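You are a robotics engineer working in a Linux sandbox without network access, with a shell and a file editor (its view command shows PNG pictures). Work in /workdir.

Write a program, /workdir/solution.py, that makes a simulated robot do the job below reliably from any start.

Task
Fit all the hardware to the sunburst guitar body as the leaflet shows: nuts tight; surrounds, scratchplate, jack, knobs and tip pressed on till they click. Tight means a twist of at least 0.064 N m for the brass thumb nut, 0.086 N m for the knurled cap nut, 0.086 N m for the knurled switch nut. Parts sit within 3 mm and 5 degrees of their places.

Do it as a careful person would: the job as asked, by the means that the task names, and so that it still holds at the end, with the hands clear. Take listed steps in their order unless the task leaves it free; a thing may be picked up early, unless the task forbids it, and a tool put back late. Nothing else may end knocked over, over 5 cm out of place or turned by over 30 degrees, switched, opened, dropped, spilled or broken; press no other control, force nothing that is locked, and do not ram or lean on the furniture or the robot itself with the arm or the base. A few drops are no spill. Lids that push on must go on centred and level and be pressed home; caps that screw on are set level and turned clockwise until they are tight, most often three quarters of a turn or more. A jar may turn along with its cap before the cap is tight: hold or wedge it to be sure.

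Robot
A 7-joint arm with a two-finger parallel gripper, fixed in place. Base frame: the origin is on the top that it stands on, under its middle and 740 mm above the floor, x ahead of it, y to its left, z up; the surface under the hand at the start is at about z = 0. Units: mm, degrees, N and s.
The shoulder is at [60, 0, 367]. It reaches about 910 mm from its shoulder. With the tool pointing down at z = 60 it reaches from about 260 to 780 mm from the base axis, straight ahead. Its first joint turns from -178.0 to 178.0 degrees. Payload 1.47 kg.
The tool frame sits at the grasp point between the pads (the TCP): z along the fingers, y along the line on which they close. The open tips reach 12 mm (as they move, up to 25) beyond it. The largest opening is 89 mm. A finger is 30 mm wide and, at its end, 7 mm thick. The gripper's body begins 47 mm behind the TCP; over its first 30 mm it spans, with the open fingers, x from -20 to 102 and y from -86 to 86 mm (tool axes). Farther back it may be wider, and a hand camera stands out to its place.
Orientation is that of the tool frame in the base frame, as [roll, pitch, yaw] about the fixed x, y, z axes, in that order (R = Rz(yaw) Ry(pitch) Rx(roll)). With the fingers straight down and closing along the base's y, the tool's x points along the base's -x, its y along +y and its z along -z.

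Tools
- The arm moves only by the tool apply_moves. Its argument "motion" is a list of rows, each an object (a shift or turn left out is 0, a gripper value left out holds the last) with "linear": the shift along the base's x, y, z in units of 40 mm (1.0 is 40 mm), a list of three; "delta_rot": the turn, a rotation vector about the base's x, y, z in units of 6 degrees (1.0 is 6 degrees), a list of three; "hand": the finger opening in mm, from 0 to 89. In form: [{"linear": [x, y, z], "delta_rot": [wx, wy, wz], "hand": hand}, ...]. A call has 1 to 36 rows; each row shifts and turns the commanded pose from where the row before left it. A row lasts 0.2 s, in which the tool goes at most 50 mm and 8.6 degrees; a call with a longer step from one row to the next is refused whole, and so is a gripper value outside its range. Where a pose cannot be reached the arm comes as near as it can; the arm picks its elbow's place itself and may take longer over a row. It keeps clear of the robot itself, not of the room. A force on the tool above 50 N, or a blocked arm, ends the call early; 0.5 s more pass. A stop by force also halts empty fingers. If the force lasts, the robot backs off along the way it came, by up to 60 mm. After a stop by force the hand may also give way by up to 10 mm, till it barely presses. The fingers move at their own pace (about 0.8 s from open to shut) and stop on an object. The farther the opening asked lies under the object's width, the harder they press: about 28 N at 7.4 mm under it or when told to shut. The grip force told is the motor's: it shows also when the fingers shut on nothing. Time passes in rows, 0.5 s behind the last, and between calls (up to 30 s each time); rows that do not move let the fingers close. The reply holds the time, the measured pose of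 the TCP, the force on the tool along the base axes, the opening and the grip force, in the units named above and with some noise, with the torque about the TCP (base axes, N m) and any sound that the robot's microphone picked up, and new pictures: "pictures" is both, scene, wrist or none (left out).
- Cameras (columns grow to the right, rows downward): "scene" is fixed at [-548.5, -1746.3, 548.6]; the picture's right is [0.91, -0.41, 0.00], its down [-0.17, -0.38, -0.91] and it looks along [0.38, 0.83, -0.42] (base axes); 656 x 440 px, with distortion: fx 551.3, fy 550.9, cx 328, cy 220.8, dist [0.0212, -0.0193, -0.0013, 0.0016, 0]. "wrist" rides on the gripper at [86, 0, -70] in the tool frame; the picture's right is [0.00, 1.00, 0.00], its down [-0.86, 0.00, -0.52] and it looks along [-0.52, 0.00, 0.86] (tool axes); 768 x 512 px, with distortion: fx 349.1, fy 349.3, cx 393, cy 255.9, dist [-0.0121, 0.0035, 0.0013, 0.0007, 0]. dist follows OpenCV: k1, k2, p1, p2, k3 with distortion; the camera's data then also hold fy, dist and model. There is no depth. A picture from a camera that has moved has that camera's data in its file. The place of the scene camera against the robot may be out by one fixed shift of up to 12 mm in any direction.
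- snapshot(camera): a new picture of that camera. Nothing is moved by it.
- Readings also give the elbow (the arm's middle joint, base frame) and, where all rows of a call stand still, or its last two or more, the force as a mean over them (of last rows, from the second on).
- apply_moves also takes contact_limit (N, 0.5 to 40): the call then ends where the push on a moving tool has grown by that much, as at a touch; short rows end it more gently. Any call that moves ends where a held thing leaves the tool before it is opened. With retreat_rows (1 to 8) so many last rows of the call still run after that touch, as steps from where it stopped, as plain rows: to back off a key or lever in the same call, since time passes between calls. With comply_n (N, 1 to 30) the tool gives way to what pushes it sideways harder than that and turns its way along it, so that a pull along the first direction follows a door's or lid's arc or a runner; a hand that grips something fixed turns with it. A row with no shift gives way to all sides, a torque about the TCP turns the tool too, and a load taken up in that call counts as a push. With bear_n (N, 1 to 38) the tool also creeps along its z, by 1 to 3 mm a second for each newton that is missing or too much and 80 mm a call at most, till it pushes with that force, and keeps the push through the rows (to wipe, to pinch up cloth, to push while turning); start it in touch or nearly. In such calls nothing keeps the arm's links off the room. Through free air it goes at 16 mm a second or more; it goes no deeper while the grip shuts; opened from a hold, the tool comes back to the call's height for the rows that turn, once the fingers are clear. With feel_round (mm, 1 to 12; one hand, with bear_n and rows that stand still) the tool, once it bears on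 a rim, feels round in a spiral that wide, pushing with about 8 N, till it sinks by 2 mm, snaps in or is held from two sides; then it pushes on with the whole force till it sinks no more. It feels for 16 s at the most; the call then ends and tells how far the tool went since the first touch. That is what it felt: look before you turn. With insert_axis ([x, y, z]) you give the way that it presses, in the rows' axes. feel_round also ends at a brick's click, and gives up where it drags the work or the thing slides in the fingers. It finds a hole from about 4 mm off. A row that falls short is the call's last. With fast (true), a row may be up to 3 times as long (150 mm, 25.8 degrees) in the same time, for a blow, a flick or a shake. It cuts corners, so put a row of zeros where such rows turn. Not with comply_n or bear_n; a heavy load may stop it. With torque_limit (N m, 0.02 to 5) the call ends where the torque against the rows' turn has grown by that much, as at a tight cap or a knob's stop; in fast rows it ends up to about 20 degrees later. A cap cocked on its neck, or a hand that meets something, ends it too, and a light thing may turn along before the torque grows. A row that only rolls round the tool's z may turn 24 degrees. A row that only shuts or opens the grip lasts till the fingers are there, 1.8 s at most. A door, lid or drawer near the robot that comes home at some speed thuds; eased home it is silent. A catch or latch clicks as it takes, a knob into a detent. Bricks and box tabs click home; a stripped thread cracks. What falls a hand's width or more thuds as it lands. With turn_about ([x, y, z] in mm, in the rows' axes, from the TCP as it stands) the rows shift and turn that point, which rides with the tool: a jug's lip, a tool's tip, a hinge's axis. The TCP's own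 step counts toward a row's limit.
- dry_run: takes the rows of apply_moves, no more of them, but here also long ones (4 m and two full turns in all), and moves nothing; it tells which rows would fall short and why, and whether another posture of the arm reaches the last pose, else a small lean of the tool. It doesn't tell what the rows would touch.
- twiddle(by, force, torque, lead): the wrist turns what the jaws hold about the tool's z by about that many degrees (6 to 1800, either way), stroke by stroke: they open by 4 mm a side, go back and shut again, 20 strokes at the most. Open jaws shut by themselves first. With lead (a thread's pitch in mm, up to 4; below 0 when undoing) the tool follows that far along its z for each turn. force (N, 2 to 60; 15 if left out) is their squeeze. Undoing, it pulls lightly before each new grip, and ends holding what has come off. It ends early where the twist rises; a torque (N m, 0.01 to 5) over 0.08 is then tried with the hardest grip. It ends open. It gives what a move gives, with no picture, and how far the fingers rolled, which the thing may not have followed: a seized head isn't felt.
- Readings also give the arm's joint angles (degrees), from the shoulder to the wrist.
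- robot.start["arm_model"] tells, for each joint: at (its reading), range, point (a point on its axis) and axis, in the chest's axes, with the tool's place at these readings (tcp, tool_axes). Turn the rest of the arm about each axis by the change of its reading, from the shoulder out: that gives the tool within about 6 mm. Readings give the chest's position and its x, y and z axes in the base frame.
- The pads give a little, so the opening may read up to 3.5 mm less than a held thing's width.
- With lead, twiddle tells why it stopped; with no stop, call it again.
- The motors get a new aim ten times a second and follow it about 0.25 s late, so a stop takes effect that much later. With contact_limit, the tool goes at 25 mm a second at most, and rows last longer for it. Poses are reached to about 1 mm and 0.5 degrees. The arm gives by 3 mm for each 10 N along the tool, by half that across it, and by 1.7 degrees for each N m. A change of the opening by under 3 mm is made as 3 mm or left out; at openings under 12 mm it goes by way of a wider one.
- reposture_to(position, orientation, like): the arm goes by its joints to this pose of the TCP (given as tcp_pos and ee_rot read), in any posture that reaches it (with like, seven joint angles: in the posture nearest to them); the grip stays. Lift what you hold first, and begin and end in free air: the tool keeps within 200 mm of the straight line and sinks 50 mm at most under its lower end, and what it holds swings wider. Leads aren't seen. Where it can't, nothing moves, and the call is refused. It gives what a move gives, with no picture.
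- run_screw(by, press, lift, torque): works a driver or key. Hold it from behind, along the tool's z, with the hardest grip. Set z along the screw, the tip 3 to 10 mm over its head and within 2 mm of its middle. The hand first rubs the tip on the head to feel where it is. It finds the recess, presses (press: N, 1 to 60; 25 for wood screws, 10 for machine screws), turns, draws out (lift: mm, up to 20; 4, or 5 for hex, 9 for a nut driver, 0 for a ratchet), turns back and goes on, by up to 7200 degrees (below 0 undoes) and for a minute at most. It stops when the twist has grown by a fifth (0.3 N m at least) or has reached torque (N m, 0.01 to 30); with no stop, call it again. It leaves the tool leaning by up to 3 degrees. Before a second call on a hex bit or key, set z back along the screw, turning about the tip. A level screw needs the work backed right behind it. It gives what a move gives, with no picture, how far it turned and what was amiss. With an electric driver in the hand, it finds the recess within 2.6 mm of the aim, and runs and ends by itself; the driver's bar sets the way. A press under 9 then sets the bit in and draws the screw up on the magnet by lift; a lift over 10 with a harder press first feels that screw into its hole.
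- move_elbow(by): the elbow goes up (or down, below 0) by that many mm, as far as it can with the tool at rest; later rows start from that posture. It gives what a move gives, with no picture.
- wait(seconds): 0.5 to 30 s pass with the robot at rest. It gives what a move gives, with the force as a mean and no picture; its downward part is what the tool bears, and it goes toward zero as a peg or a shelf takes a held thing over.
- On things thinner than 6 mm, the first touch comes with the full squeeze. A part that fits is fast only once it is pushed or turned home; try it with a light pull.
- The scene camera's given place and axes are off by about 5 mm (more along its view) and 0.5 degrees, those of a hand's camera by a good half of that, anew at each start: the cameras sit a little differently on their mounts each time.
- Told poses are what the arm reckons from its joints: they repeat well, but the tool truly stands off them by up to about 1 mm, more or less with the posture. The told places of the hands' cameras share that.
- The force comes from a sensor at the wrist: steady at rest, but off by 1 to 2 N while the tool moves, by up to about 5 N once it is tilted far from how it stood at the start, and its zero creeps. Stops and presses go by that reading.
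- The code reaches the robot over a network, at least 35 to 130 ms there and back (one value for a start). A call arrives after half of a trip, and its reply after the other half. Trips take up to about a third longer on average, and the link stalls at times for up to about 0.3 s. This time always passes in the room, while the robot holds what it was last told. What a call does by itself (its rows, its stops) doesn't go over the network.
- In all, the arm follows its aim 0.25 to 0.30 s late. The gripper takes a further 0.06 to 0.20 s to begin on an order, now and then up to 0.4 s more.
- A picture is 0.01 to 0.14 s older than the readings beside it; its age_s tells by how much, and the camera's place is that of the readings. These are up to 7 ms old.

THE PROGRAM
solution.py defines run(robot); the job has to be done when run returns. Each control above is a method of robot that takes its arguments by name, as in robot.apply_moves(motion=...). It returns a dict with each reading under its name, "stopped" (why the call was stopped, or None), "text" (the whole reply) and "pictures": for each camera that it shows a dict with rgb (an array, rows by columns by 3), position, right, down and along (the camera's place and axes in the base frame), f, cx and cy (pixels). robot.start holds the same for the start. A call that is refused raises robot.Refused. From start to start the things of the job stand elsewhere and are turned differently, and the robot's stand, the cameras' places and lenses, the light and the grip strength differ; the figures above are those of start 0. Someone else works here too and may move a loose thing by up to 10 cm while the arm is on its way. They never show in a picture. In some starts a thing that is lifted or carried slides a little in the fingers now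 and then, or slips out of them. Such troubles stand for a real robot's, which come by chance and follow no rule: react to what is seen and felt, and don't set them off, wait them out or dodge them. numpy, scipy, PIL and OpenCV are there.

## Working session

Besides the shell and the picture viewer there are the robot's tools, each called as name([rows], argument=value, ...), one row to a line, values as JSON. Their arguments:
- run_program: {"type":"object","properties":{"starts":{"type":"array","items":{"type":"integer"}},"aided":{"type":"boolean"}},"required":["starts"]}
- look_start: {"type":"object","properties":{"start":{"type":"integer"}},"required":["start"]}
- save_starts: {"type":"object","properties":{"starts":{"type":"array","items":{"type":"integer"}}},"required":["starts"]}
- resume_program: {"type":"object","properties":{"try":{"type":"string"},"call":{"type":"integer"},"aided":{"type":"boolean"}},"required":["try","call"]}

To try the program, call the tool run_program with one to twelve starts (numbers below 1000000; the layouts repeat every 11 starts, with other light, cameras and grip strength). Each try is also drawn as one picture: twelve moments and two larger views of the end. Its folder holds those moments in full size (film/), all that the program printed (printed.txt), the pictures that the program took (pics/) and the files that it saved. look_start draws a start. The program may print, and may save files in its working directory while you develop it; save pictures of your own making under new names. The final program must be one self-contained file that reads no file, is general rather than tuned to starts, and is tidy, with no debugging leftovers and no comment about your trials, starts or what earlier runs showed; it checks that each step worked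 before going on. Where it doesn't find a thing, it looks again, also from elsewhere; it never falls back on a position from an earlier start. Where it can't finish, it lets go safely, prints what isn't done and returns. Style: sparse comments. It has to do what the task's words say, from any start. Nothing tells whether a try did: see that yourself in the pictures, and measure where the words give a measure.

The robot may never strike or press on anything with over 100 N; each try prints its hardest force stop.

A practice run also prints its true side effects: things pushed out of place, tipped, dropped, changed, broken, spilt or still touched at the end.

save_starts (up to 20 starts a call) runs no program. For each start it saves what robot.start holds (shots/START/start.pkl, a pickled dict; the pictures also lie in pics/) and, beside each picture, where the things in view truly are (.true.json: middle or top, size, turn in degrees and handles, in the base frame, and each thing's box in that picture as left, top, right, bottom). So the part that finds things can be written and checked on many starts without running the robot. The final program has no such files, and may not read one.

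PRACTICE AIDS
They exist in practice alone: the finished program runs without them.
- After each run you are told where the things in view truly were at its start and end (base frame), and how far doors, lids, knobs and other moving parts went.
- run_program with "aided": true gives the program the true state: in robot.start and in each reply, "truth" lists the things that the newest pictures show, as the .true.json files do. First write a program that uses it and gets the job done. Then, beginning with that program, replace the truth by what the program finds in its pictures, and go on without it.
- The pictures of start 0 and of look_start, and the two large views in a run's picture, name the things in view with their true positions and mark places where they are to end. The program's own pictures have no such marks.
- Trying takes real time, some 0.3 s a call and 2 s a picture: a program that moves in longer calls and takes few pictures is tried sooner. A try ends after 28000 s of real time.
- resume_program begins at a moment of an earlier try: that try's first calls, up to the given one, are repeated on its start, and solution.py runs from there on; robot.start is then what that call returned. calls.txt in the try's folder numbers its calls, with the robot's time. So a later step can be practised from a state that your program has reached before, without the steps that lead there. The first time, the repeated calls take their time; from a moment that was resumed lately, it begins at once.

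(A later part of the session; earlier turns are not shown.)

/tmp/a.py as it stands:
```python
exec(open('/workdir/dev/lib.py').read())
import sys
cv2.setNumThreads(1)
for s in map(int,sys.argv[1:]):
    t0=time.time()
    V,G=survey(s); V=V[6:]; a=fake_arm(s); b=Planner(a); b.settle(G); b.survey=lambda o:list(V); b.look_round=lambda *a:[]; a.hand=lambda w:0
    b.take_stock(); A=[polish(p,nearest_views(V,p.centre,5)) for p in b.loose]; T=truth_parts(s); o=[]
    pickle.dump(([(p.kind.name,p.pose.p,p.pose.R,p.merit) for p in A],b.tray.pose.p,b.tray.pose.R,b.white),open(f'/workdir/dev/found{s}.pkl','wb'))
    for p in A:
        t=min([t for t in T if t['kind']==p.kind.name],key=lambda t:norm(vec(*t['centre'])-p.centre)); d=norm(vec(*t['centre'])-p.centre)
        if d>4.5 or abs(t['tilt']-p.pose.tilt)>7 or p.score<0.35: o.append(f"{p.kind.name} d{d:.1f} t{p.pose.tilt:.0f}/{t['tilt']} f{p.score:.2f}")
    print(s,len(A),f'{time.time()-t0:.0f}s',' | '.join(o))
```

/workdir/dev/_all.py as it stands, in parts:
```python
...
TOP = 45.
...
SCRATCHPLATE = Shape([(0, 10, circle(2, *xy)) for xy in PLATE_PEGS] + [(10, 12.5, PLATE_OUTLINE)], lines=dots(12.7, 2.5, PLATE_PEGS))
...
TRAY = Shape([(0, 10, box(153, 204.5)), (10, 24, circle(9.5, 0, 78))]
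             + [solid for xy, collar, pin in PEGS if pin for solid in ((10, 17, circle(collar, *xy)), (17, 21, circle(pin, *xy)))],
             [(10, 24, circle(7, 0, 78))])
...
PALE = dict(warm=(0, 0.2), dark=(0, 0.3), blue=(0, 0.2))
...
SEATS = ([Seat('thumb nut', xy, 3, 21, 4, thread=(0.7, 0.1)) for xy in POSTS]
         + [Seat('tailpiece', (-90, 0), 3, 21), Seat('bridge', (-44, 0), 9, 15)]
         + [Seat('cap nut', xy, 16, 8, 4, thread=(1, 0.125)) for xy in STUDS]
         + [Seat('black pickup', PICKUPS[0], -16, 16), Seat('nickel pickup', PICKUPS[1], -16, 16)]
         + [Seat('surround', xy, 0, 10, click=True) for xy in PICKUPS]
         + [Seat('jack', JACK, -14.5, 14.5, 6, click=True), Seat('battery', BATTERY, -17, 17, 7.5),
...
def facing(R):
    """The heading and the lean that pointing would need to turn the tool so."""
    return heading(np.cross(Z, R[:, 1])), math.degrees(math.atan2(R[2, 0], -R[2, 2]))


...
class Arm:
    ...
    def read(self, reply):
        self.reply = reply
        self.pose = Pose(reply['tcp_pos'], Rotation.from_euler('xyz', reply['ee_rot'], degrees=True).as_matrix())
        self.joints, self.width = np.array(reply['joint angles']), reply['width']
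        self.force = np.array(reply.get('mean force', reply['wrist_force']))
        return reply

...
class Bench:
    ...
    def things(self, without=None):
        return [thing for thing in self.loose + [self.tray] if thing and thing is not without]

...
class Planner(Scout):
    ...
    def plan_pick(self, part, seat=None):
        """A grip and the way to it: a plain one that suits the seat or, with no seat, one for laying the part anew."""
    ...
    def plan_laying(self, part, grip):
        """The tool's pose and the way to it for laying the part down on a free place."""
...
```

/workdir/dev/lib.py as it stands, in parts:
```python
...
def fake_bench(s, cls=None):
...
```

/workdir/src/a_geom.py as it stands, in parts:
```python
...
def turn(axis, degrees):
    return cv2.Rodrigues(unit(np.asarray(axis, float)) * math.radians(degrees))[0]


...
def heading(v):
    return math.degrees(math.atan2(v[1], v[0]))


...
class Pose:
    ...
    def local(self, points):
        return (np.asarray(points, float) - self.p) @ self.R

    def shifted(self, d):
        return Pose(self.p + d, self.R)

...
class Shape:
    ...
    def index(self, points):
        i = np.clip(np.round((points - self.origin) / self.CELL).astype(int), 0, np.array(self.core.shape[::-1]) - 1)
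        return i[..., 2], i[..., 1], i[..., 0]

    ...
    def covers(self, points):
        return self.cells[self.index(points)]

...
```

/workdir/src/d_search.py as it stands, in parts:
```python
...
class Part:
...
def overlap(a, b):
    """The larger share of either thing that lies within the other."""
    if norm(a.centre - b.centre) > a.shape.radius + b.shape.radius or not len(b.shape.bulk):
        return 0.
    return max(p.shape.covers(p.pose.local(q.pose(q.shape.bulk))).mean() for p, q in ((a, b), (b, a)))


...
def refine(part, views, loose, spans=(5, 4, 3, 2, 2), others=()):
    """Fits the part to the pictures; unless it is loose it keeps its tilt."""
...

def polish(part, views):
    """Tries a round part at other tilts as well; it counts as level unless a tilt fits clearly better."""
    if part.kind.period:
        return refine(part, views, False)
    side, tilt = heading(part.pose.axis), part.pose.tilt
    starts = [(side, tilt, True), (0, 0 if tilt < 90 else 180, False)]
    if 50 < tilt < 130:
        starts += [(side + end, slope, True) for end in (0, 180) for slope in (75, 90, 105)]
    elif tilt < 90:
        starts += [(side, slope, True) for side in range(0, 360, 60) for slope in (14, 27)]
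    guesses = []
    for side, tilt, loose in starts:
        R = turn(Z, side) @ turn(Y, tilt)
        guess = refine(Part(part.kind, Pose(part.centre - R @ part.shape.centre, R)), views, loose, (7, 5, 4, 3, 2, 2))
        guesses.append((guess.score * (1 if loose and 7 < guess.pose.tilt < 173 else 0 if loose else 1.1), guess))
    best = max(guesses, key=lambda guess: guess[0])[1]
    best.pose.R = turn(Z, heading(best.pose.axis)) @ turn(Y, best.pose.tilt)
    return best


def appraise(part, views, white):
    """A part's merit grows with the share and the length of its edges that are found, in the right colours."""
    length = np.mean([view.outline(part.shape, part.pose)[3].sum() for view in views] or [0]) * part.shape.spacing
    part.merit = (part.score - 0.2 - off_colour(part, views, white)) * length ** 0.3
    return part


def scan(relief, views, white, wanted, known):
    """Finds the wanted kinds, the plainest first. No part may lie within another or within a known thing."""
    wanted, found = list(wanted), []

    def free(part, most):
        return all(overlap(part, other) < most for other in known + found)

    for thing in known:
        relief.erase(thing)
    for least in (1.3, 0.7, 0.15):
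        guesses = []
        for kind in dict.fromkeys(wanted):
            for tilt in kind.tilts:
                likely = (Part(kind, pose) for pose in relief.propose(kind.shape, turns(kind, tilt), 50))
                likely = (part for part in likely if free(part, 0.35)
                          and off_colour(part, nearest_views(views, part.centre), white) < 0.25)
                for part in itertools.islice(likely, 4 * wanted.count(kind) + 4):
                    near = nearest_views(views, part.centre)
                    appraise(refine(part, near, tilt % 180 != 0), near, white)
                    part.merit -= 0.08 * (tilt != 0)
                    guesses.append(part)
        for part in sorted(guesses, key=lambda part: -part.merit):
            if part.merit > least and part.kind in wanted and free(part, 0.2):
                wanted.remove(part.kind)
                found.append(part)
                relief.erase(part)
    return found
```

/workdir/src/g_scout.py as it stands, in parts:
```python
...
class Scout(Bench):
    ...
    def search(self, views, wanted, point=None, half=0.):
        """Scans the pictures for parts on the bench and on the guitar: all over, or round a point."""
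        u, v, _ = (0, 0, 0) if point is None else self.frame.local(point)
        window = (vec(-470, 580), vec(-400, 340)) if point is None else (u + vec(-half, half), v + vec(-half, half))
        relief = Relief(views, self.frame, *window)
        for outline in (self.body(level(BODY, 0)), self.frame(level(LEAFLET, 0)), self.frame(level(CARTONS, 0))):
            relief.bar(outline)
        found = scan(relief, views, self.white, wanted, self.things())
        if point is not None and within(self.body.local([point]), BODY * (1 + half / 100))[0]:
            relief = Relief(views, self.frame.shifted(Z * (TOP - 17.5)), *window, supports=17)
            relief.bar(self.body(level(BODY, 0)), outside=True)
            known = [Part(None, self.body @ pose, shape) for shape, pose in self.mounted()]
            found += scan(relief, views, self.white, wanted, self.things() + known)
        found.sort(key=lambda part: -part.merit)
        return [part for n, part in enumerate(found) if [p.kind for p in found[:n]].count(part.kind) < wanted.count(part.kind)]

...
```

```bash
cd /workdir; python3 - <<'E'
s=open('/workdir/src/d_search.py').read()
i=s.index('def polish('); j=s.index('def appraise(')
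s=s[:i]+'''def polish(part, views):
    """Fits a part afresh from many starts. A round one counts as level unless a tilt fits clearly better."""
    kind, centre = part.kind, part.centre
    if kind.period:
        starts = [(part.pose.shifted(part.pose.R @ step), False) for step in (0 * X, 4 * X, -4 * X, 5 * Y, -5 * Y)]
    else:
        slopes = [(heading(part.pose.axis), part.pose.tilt)]
        for tilt in kind.tilts:
            slopes += [(0, tilt)] if tilt % 180 == 0 else itertools.product(range(0, 360, 60 if tilt < 45 else 30), (tilt - 8, tilt + 7))
        ways = [(turn(Z, side) @ turn(Y, tilt), 1 < tilt < 179) for side, tilt in slopes]
        starts = [(Pose(centre - R @ part.shape.centre, R), loose) for R, loose in ways]
    guesses = [(refine(Part(kind, pose), views, loose, (8, 6, 4)), loose) for pose, loose in starts]
    guesses.sort(key=lambda guess: -guess[0].score - (not guess[1]))
    guesses = [(refine(guess, views, loose, (4, 3, 2, 2)), loose) for guess, loose in guesses[:8]]
    best = max(guesses, key=lambda guess: guess[0].score * (7 < guess[0].pose.tilt < 173 if guess[1] else 1.12))[0]
    if not kind.period:
        best.pose.R = turn(Z, heading(best.pose.axis)) @ turn(Y, best.pose.tilt)
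    return best


'''+s[j:]
s=s.replace('''def scan(relief, views, white, wanted, known):
    """Finds the wanted kinds, the plainest first. No part may lie within another or within a known thing."""
    wanted, found = list(wanted), []

    def free(part, most):
        return all(overlap(part, other) < most for other in known + found)
''','''def scan(relief, views, white, wanted, known, floor):
    """Finds the wanted kinds, the plainest first. No part lies within another, nor above the floor without a bearer."""
    wanted, found = list(wanted), []

    def free(part, most):
        return all(overlap(part, other) < most for other in known + found)

    def borne(part):
        return part.foot < floor + 6 or any(other.shape.covers(other.pose.local(part.skin - Z * depth)).any()
                                            for other in known + found if other.shape in (TRAY, SCRATCHPLATE) for depth in (1.5, 4))
''')
s=s.replace("part.merit -= 0.08 * (tilt != 0)","part.merit -= 0.08 * (tilt != 0) + 0.4 * (tilt > 45 and kind.tints is PALE)")
s=s.replace("if part.merit > least and part.kind in wanted and free(part, 0.2):","if part.merit > least + 0.7 * (not borne(part)) and part.kind in wanted and free(part, 0.2):")
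open('/workdir/src/d_search.py','w').write(s)
s=open('/workdir/src/g_scout.py').read()
s=s.replace("wanted, self.things())","wanted, self.things(), 0)").replace("self.things() + known)","self.things() + known, TOP + 25)")
open('/workdir/src/g_scout.py','w').write(s)
E
export OMP_NUM_THREADS=1 OPENBLAS_NUM_THREADS=1; python3 /tmp/a.py 0 1 2 3 4 & python3 /tmp/a.py 5 6 7 8 9 10; wait
cp /tmp/a.py dev/t_stock.py
cat > dev/t_plan.py <<'E'
exec(open('/workdir/dev/lib.py').read())
import sys
cv2.setNumThreads(1)
for s in map(int,sys.argv[1:]):
    b=fake_bench(s); o=[]; t00=time.time()
    for seat in SEATS:
        c=[p for p in b.loose if p.kind is seat.kind]
        if not c: o.append(f'no {seat.kind.name}'); continue
        part=c[0]; t0=time.time()
        b0=b.ways_to; b.ways_to=lambda *a:True
        r=next(b.plan_pick(part,seat),None); b.ways_to=b0
        if r is None:
            for r in b.plan_pick(part):
                w=b.plan_laying(part,r[0])
                if w: break
            else: r=None
            o.append(f"{seat.kind.name} t{part.pose.tilt:.0f} "+(f"relay lean {facing((part.pose@r[0].tool).R)[1]:.0f}->{r[0].lean:.0f} c{r[0].cost:.0f} b{r[0].bite:.1f} n{len(r[1])} {time.time()-t0:.0f}s" if r else f'NONE {b.frame.local(part.centre)}'))
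        elif r[0].cost>-2 or len(r[1])>2: o.append(f'{seat.kind.name} c{r[0].cost:.1f} b{r[0].bite:.1f} n{len(r[1])}')
        b.loose.remove(part); b.fitted.append(seat)
    print(s,f'{time.time()-t00:.0f}s',' | '.join(o))
E
python3 dev/t_plan.py 0 1 2 3 4 & python3 dev/t_plan.py 5 6 7 8 9 10; wait
```

```text
0 20 57s 
1 20 64s black pickup d0.9 t0/0 f0.34 | washer d1.1 t0/14 f0.38 | switch nut d2.7 t20/0 f0.41 | jack d1.6 t0/0 f0.34 | cap nut d1.8 t0/0 f0.34
2 20 64s nickel pickup d1.2 t0/0 f0.34 | black knob d1.2 t11/0 f0.37 | gold knob d1.7 t0/0 f0.34 | jack d2.3 t0/0 f0.32
3 20 50s 
4 20 47s jack d1.4 t0/0 f0.33
5 20 62s 
6 20 54s 
7 20 51s 
8 20 55s 
9 20 49s 
10 20 43s 
5 15s cap nut t28 relay lean 28->0 c-8 b6.8 n2 2s | washer t15 relay lean 5->-10 c-2 b4.6 n2 3s | switch nut t0 relay lean 0->0 c-7 b5.8 n2 6s | black knob t89 relay lean 1->70 c-3 b6.0 n2 3s | tip t94 relay lean 6->6 c17 b4.7 n2 0s
6 11s thumb nut t23 relay lean -23->0 c-5 b4.9 n2 2s | bridge t0 NONE [ 246.32 -122.3     5.25] | cap nut t27 relay lean 27->0 c-8 b6.8 n2 2s | scratchplate t0 relay lean 0->0 c-4 b6.0 n2 1s | black knob t75 relay lean 15->70 c-2 b6.0 n2 1s | tip t93 relay lean 7->7 c16 b4.7 n2 0s
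7 10s tailpiece t0 NONE [287.76 282.58   6.5 ] | bridge t0 NONE [ 249.64 -129.62    5.25] | gold knob t19 relay lean 19->0 c-9 b7.8 n2 3s | gold knob t88 relay lean 12->70 c-1 b5.9 n2 1s | tip t90 relay lean 0->0 c17 b4.8 n2 1s
8 32s thumb nut t21 relay lean -21->0 c-5 b4.9 n2 2s | tailpiece t0 NONE [282.15  28.27   6.5 ] | cap nut t28 relay lean 28->0 c-7 b6.8 n2 2s | battery t0 NONE [293.38 307.13   8.5 ] | scratchplate t0 NONE [432.68 138.89   6.35] | gold knob t0 relay lean 0->0 c-8 b7.8 n2 7s | black knob t0 NONE [260.87 317.09   7.5 ] | tip t88 relay lean 2->2 c23 b3.5 n2 6s
9 45s thumb nut t21 relay lean -21->0 c-5 b4.9 n2 2s | cap nut t0 relay lean 0->0 c-8 b8.0 n2 8s | scratchplate t0 NONE [384.69 133.5    6.35] | gold knob t180 relay lean -30->60 c10 b6.8 n2 7s | gold knob t90 relay lean -0->70 c-1 b6.0 n2 5s | black knob t180 NONE [361.16 310.07   7.5 ] | black knob t20 relay lean 20->0 c-9 b7.8 n2 3s | tip t87 relay lean -7->70 c-3 b5.9 n2 1s
10 49s thumb nut t0 NONE [ 353.94 -102.8    12.9 ] | thumb nut t23 relay lean 23->0 c-5 b4.9 n2 2s | black pickup t0 NONE [-130.57 -256.22   12.9 ] | gold knob t84 relay lean 16->70 c-1 b5.9 n2 1s
Still running in the background as job /tmp/bash_jobs.1000/ec309fe54061 (pid 3554).
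```

```bash
cd /workdir; ls; ls src dev; wc -l src/*.py; cat /tmp/bash_jobs.1000/ec309fe54061/rc 2>/dev/null; tail -c 6000 /tmp/bash_jobs.1000/ec309fe54061/stdout
```

```text
dev
pics
runs
shots
solution.py
src
start0
dev:
_all.py
ba.py
base.py
build.py
cal0.pkl
cal1.pkl
cal10.pkl
cal2.pkl
cal3.pkl
cal4.pkl
cal5.pkl
cal6.pkl
cal7.pkl
cal8.pkl
cal9.pkl
cam.py
common.py
found0.pkl
found1.pkl
found10.pkl
found2.pkl
found3.pkl
found4.pkl
found5.pkl
found6.pkl
found7.pkl
found8.pkl
found9.pkl
g2.pkl
guitar_fit.py
hooks.py
lib.py
mktruth.py
reach.pkl
t_plan.py
t_stock.py
truth.pkl
truths.py
v1.py
v2.py
v3.py
v4.py
v5.py
v6.py
v7.py
x1.py
x2.py
x3.py
x4.py
x5.py
x6.py
x7.py
x8.py
x9.py

src:
a_geom.py
b_vision.py
c_models.py
d_find.py
d_search.py
e_arm.py
f_bench.py
g_scout.py
h_grips.py
  237 src/a_geom.py
  149 src/b_vision.py
  126 src/c_models.py
   69 src/d_find.py
  216 src/d_search.py
  157 src/e_arm.py
  156 src/f_bench.py
  143 src/g_scout.py
  162 src/h_grips.py
 1415 total
0
0 20 57s 
1 20 64s black pickup d0.9 t0/0 f0.34 | washer d1.1 t0/14 f0.38 | switch nut d2.7 t20/0 f0.41 | jack d1.6 t0/0 f0.34 | cap nut d1.8 t0/0 f0.34
2 20 64s nickel pickup d1.2 t0/0 f0.34 | black knob d1.2 t11/0 f0.37 | gold knob d1.7 t0/0 f0.34 | jack d2.3 t0/0 f0.32
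3 20 50s 
4 20 47s jack d1.4 t0/0 f0.33
5 20 62s 
6 20 54s 
7 20 51s 
8 20 55s 
9 20 49s 
10 20 43s 
5 15s cap nut t28 relay lean 28->0 c-8 b6.8 n2 2s | washer t15 relay lean 5->-10 c-2 b4.6 n2 3s | switch nut t0 relay lean 0->0 c-7 b5.8 n2 6s | black knob t89 relay lean 1->70 c-3 b6.0 n2 3s | tip t94 relay lean 6->6 c17 b4.7 n2 0s
6 11s thumb nut t23 relay lean -23->0 c-5 b4.9 n2 2s | bridge t0 NONE [ 246.32 -122.3     5.25] | cap nut t27 relay lean 27->0 c-8 b6.8 n2 2s | scratchplate t0 relay lean 0->0 c-4 b6.0 n2 1s | black knob t75 relay lean 15->70 c-2 b6.0 n2 1s | tip t93 relay lean 7->7 c16 b4.7 n2 0s
7 10s tailpiece t0 NONE [287.76 282.58   6.5 ] | bridge t0 NONE [ 249.64 -129.62    5.25] | gold knob t19 relay lean 19->0 c-9 b7.8 n2 3s | gold knob t88 relay lean 12->70 c-1 b5.9 n2 1s | tip t90 relay lean 0->0 c17 b4.8 n2 1s
8 32s thumb nut t21 relay lean -21->0 c-5 b4.9 n2 2s | tailpiece t0 NONE [282.15  28.27   6.5 ] | cap nut t28 relay lean 28->0 c-7 b6.8 n2 2s | battery t0 NONE [293.38 307.13   8.5 ] | scratchplate t0 NONE [432.68 138.89   6.35] | gold knob t0 relay lean 0->0 c-8 b7.8 n2 7s | black knob t0 NONE [260.87 317.09   7.5 ] | tip t88 relay lean 2->2 c23 b3.5 n2 6s
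9 45s thumb nut t21 relay lean -21->0 c-5 b4.9 n2 2s | cap nut t0 relay lean 0->0 c-8 b8.0 n2 8s | scratchplate t0 NONE [384.69 133.5    6.35] | gold knob t180 relay lean -30->60 c10 b6.8 n2 7s | gold knob t90 relay lean -0->70 c-1 b6.0 n2 5s | black knob t180 NONE [361.16 310.07   7.5 ] | black knob t20 relay lean 20->0 c-9 b7.8 n2 3s | tip t87 relay lean -7->70 c-3 b5.9 n2 1s
10 49s thumb nut t0 NONE [ 353.94 -102.8    12.9 ] | thumb nut t23 relay lean 23->0 c-5 b4.9 n2 2s | black pickup t0 NONE [-130.57 -256.22   12.9 ] | gold knob t84 relay lean 16->70 c-1 b5.9 n2 1s
0 28s switch nut t23 relay lean -23->0 c-7 b5.8 n2 1s | black knob t0 NONE [256.93 218.31   7.5 ] | tip t88 relay lean -8->70 c-1 b3.4 n2 1s
1 17s bridge t0 NONE [248.45 -79.29   5.25] | cap nut t29 relay lean 29->0 c-8 b6.8 n2 2s | switch nut t20 relay lean -20->0 c-6 b7.0 n2 3s | tip t87 relay lean -3->-3 c19 b3.5 n2 4s
2 183s thumb nut t0 NONE [ 400.44 -137.79   12.9 ] | thumb nut t0 NONE [ 349.86 -129.88   12.9 ] | cap nut t0 NONE [351.66 -84.73  15.9 ] | surround t0 NONE [-403.13  115.1     4.  ] | jack t0 NONE [275.   -60.81  11.  ] | black knob t11 relay lean 11->0 c-9 b7.8 n2 3s | tip t88 NONE [ 392.35 -191.85    6.05]
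3 34s bridge t0 NONE [ 373.1  -214.04    5.25] | gold knob t20 NONE [ 314.39 -143.18   21.23] | tip t87 relay lean -7->70 c0 b3.4 n2 1s
4 102s battery t0 NONE [270.63 234.28   8.5 ] | scratchplate t0 NONE [363.78 182.93   6.35] | washer t17 relay lean -17->0 c-1 b4.6 n2 3s | gold knob t0 relay lean 0->0 c-8 b7.8 n2 6s | black knob t0 NONE [255.64 -58.4    7.5 ] | tip t85 relay lean -5->70 c-1 b5.9 n2 5s
```

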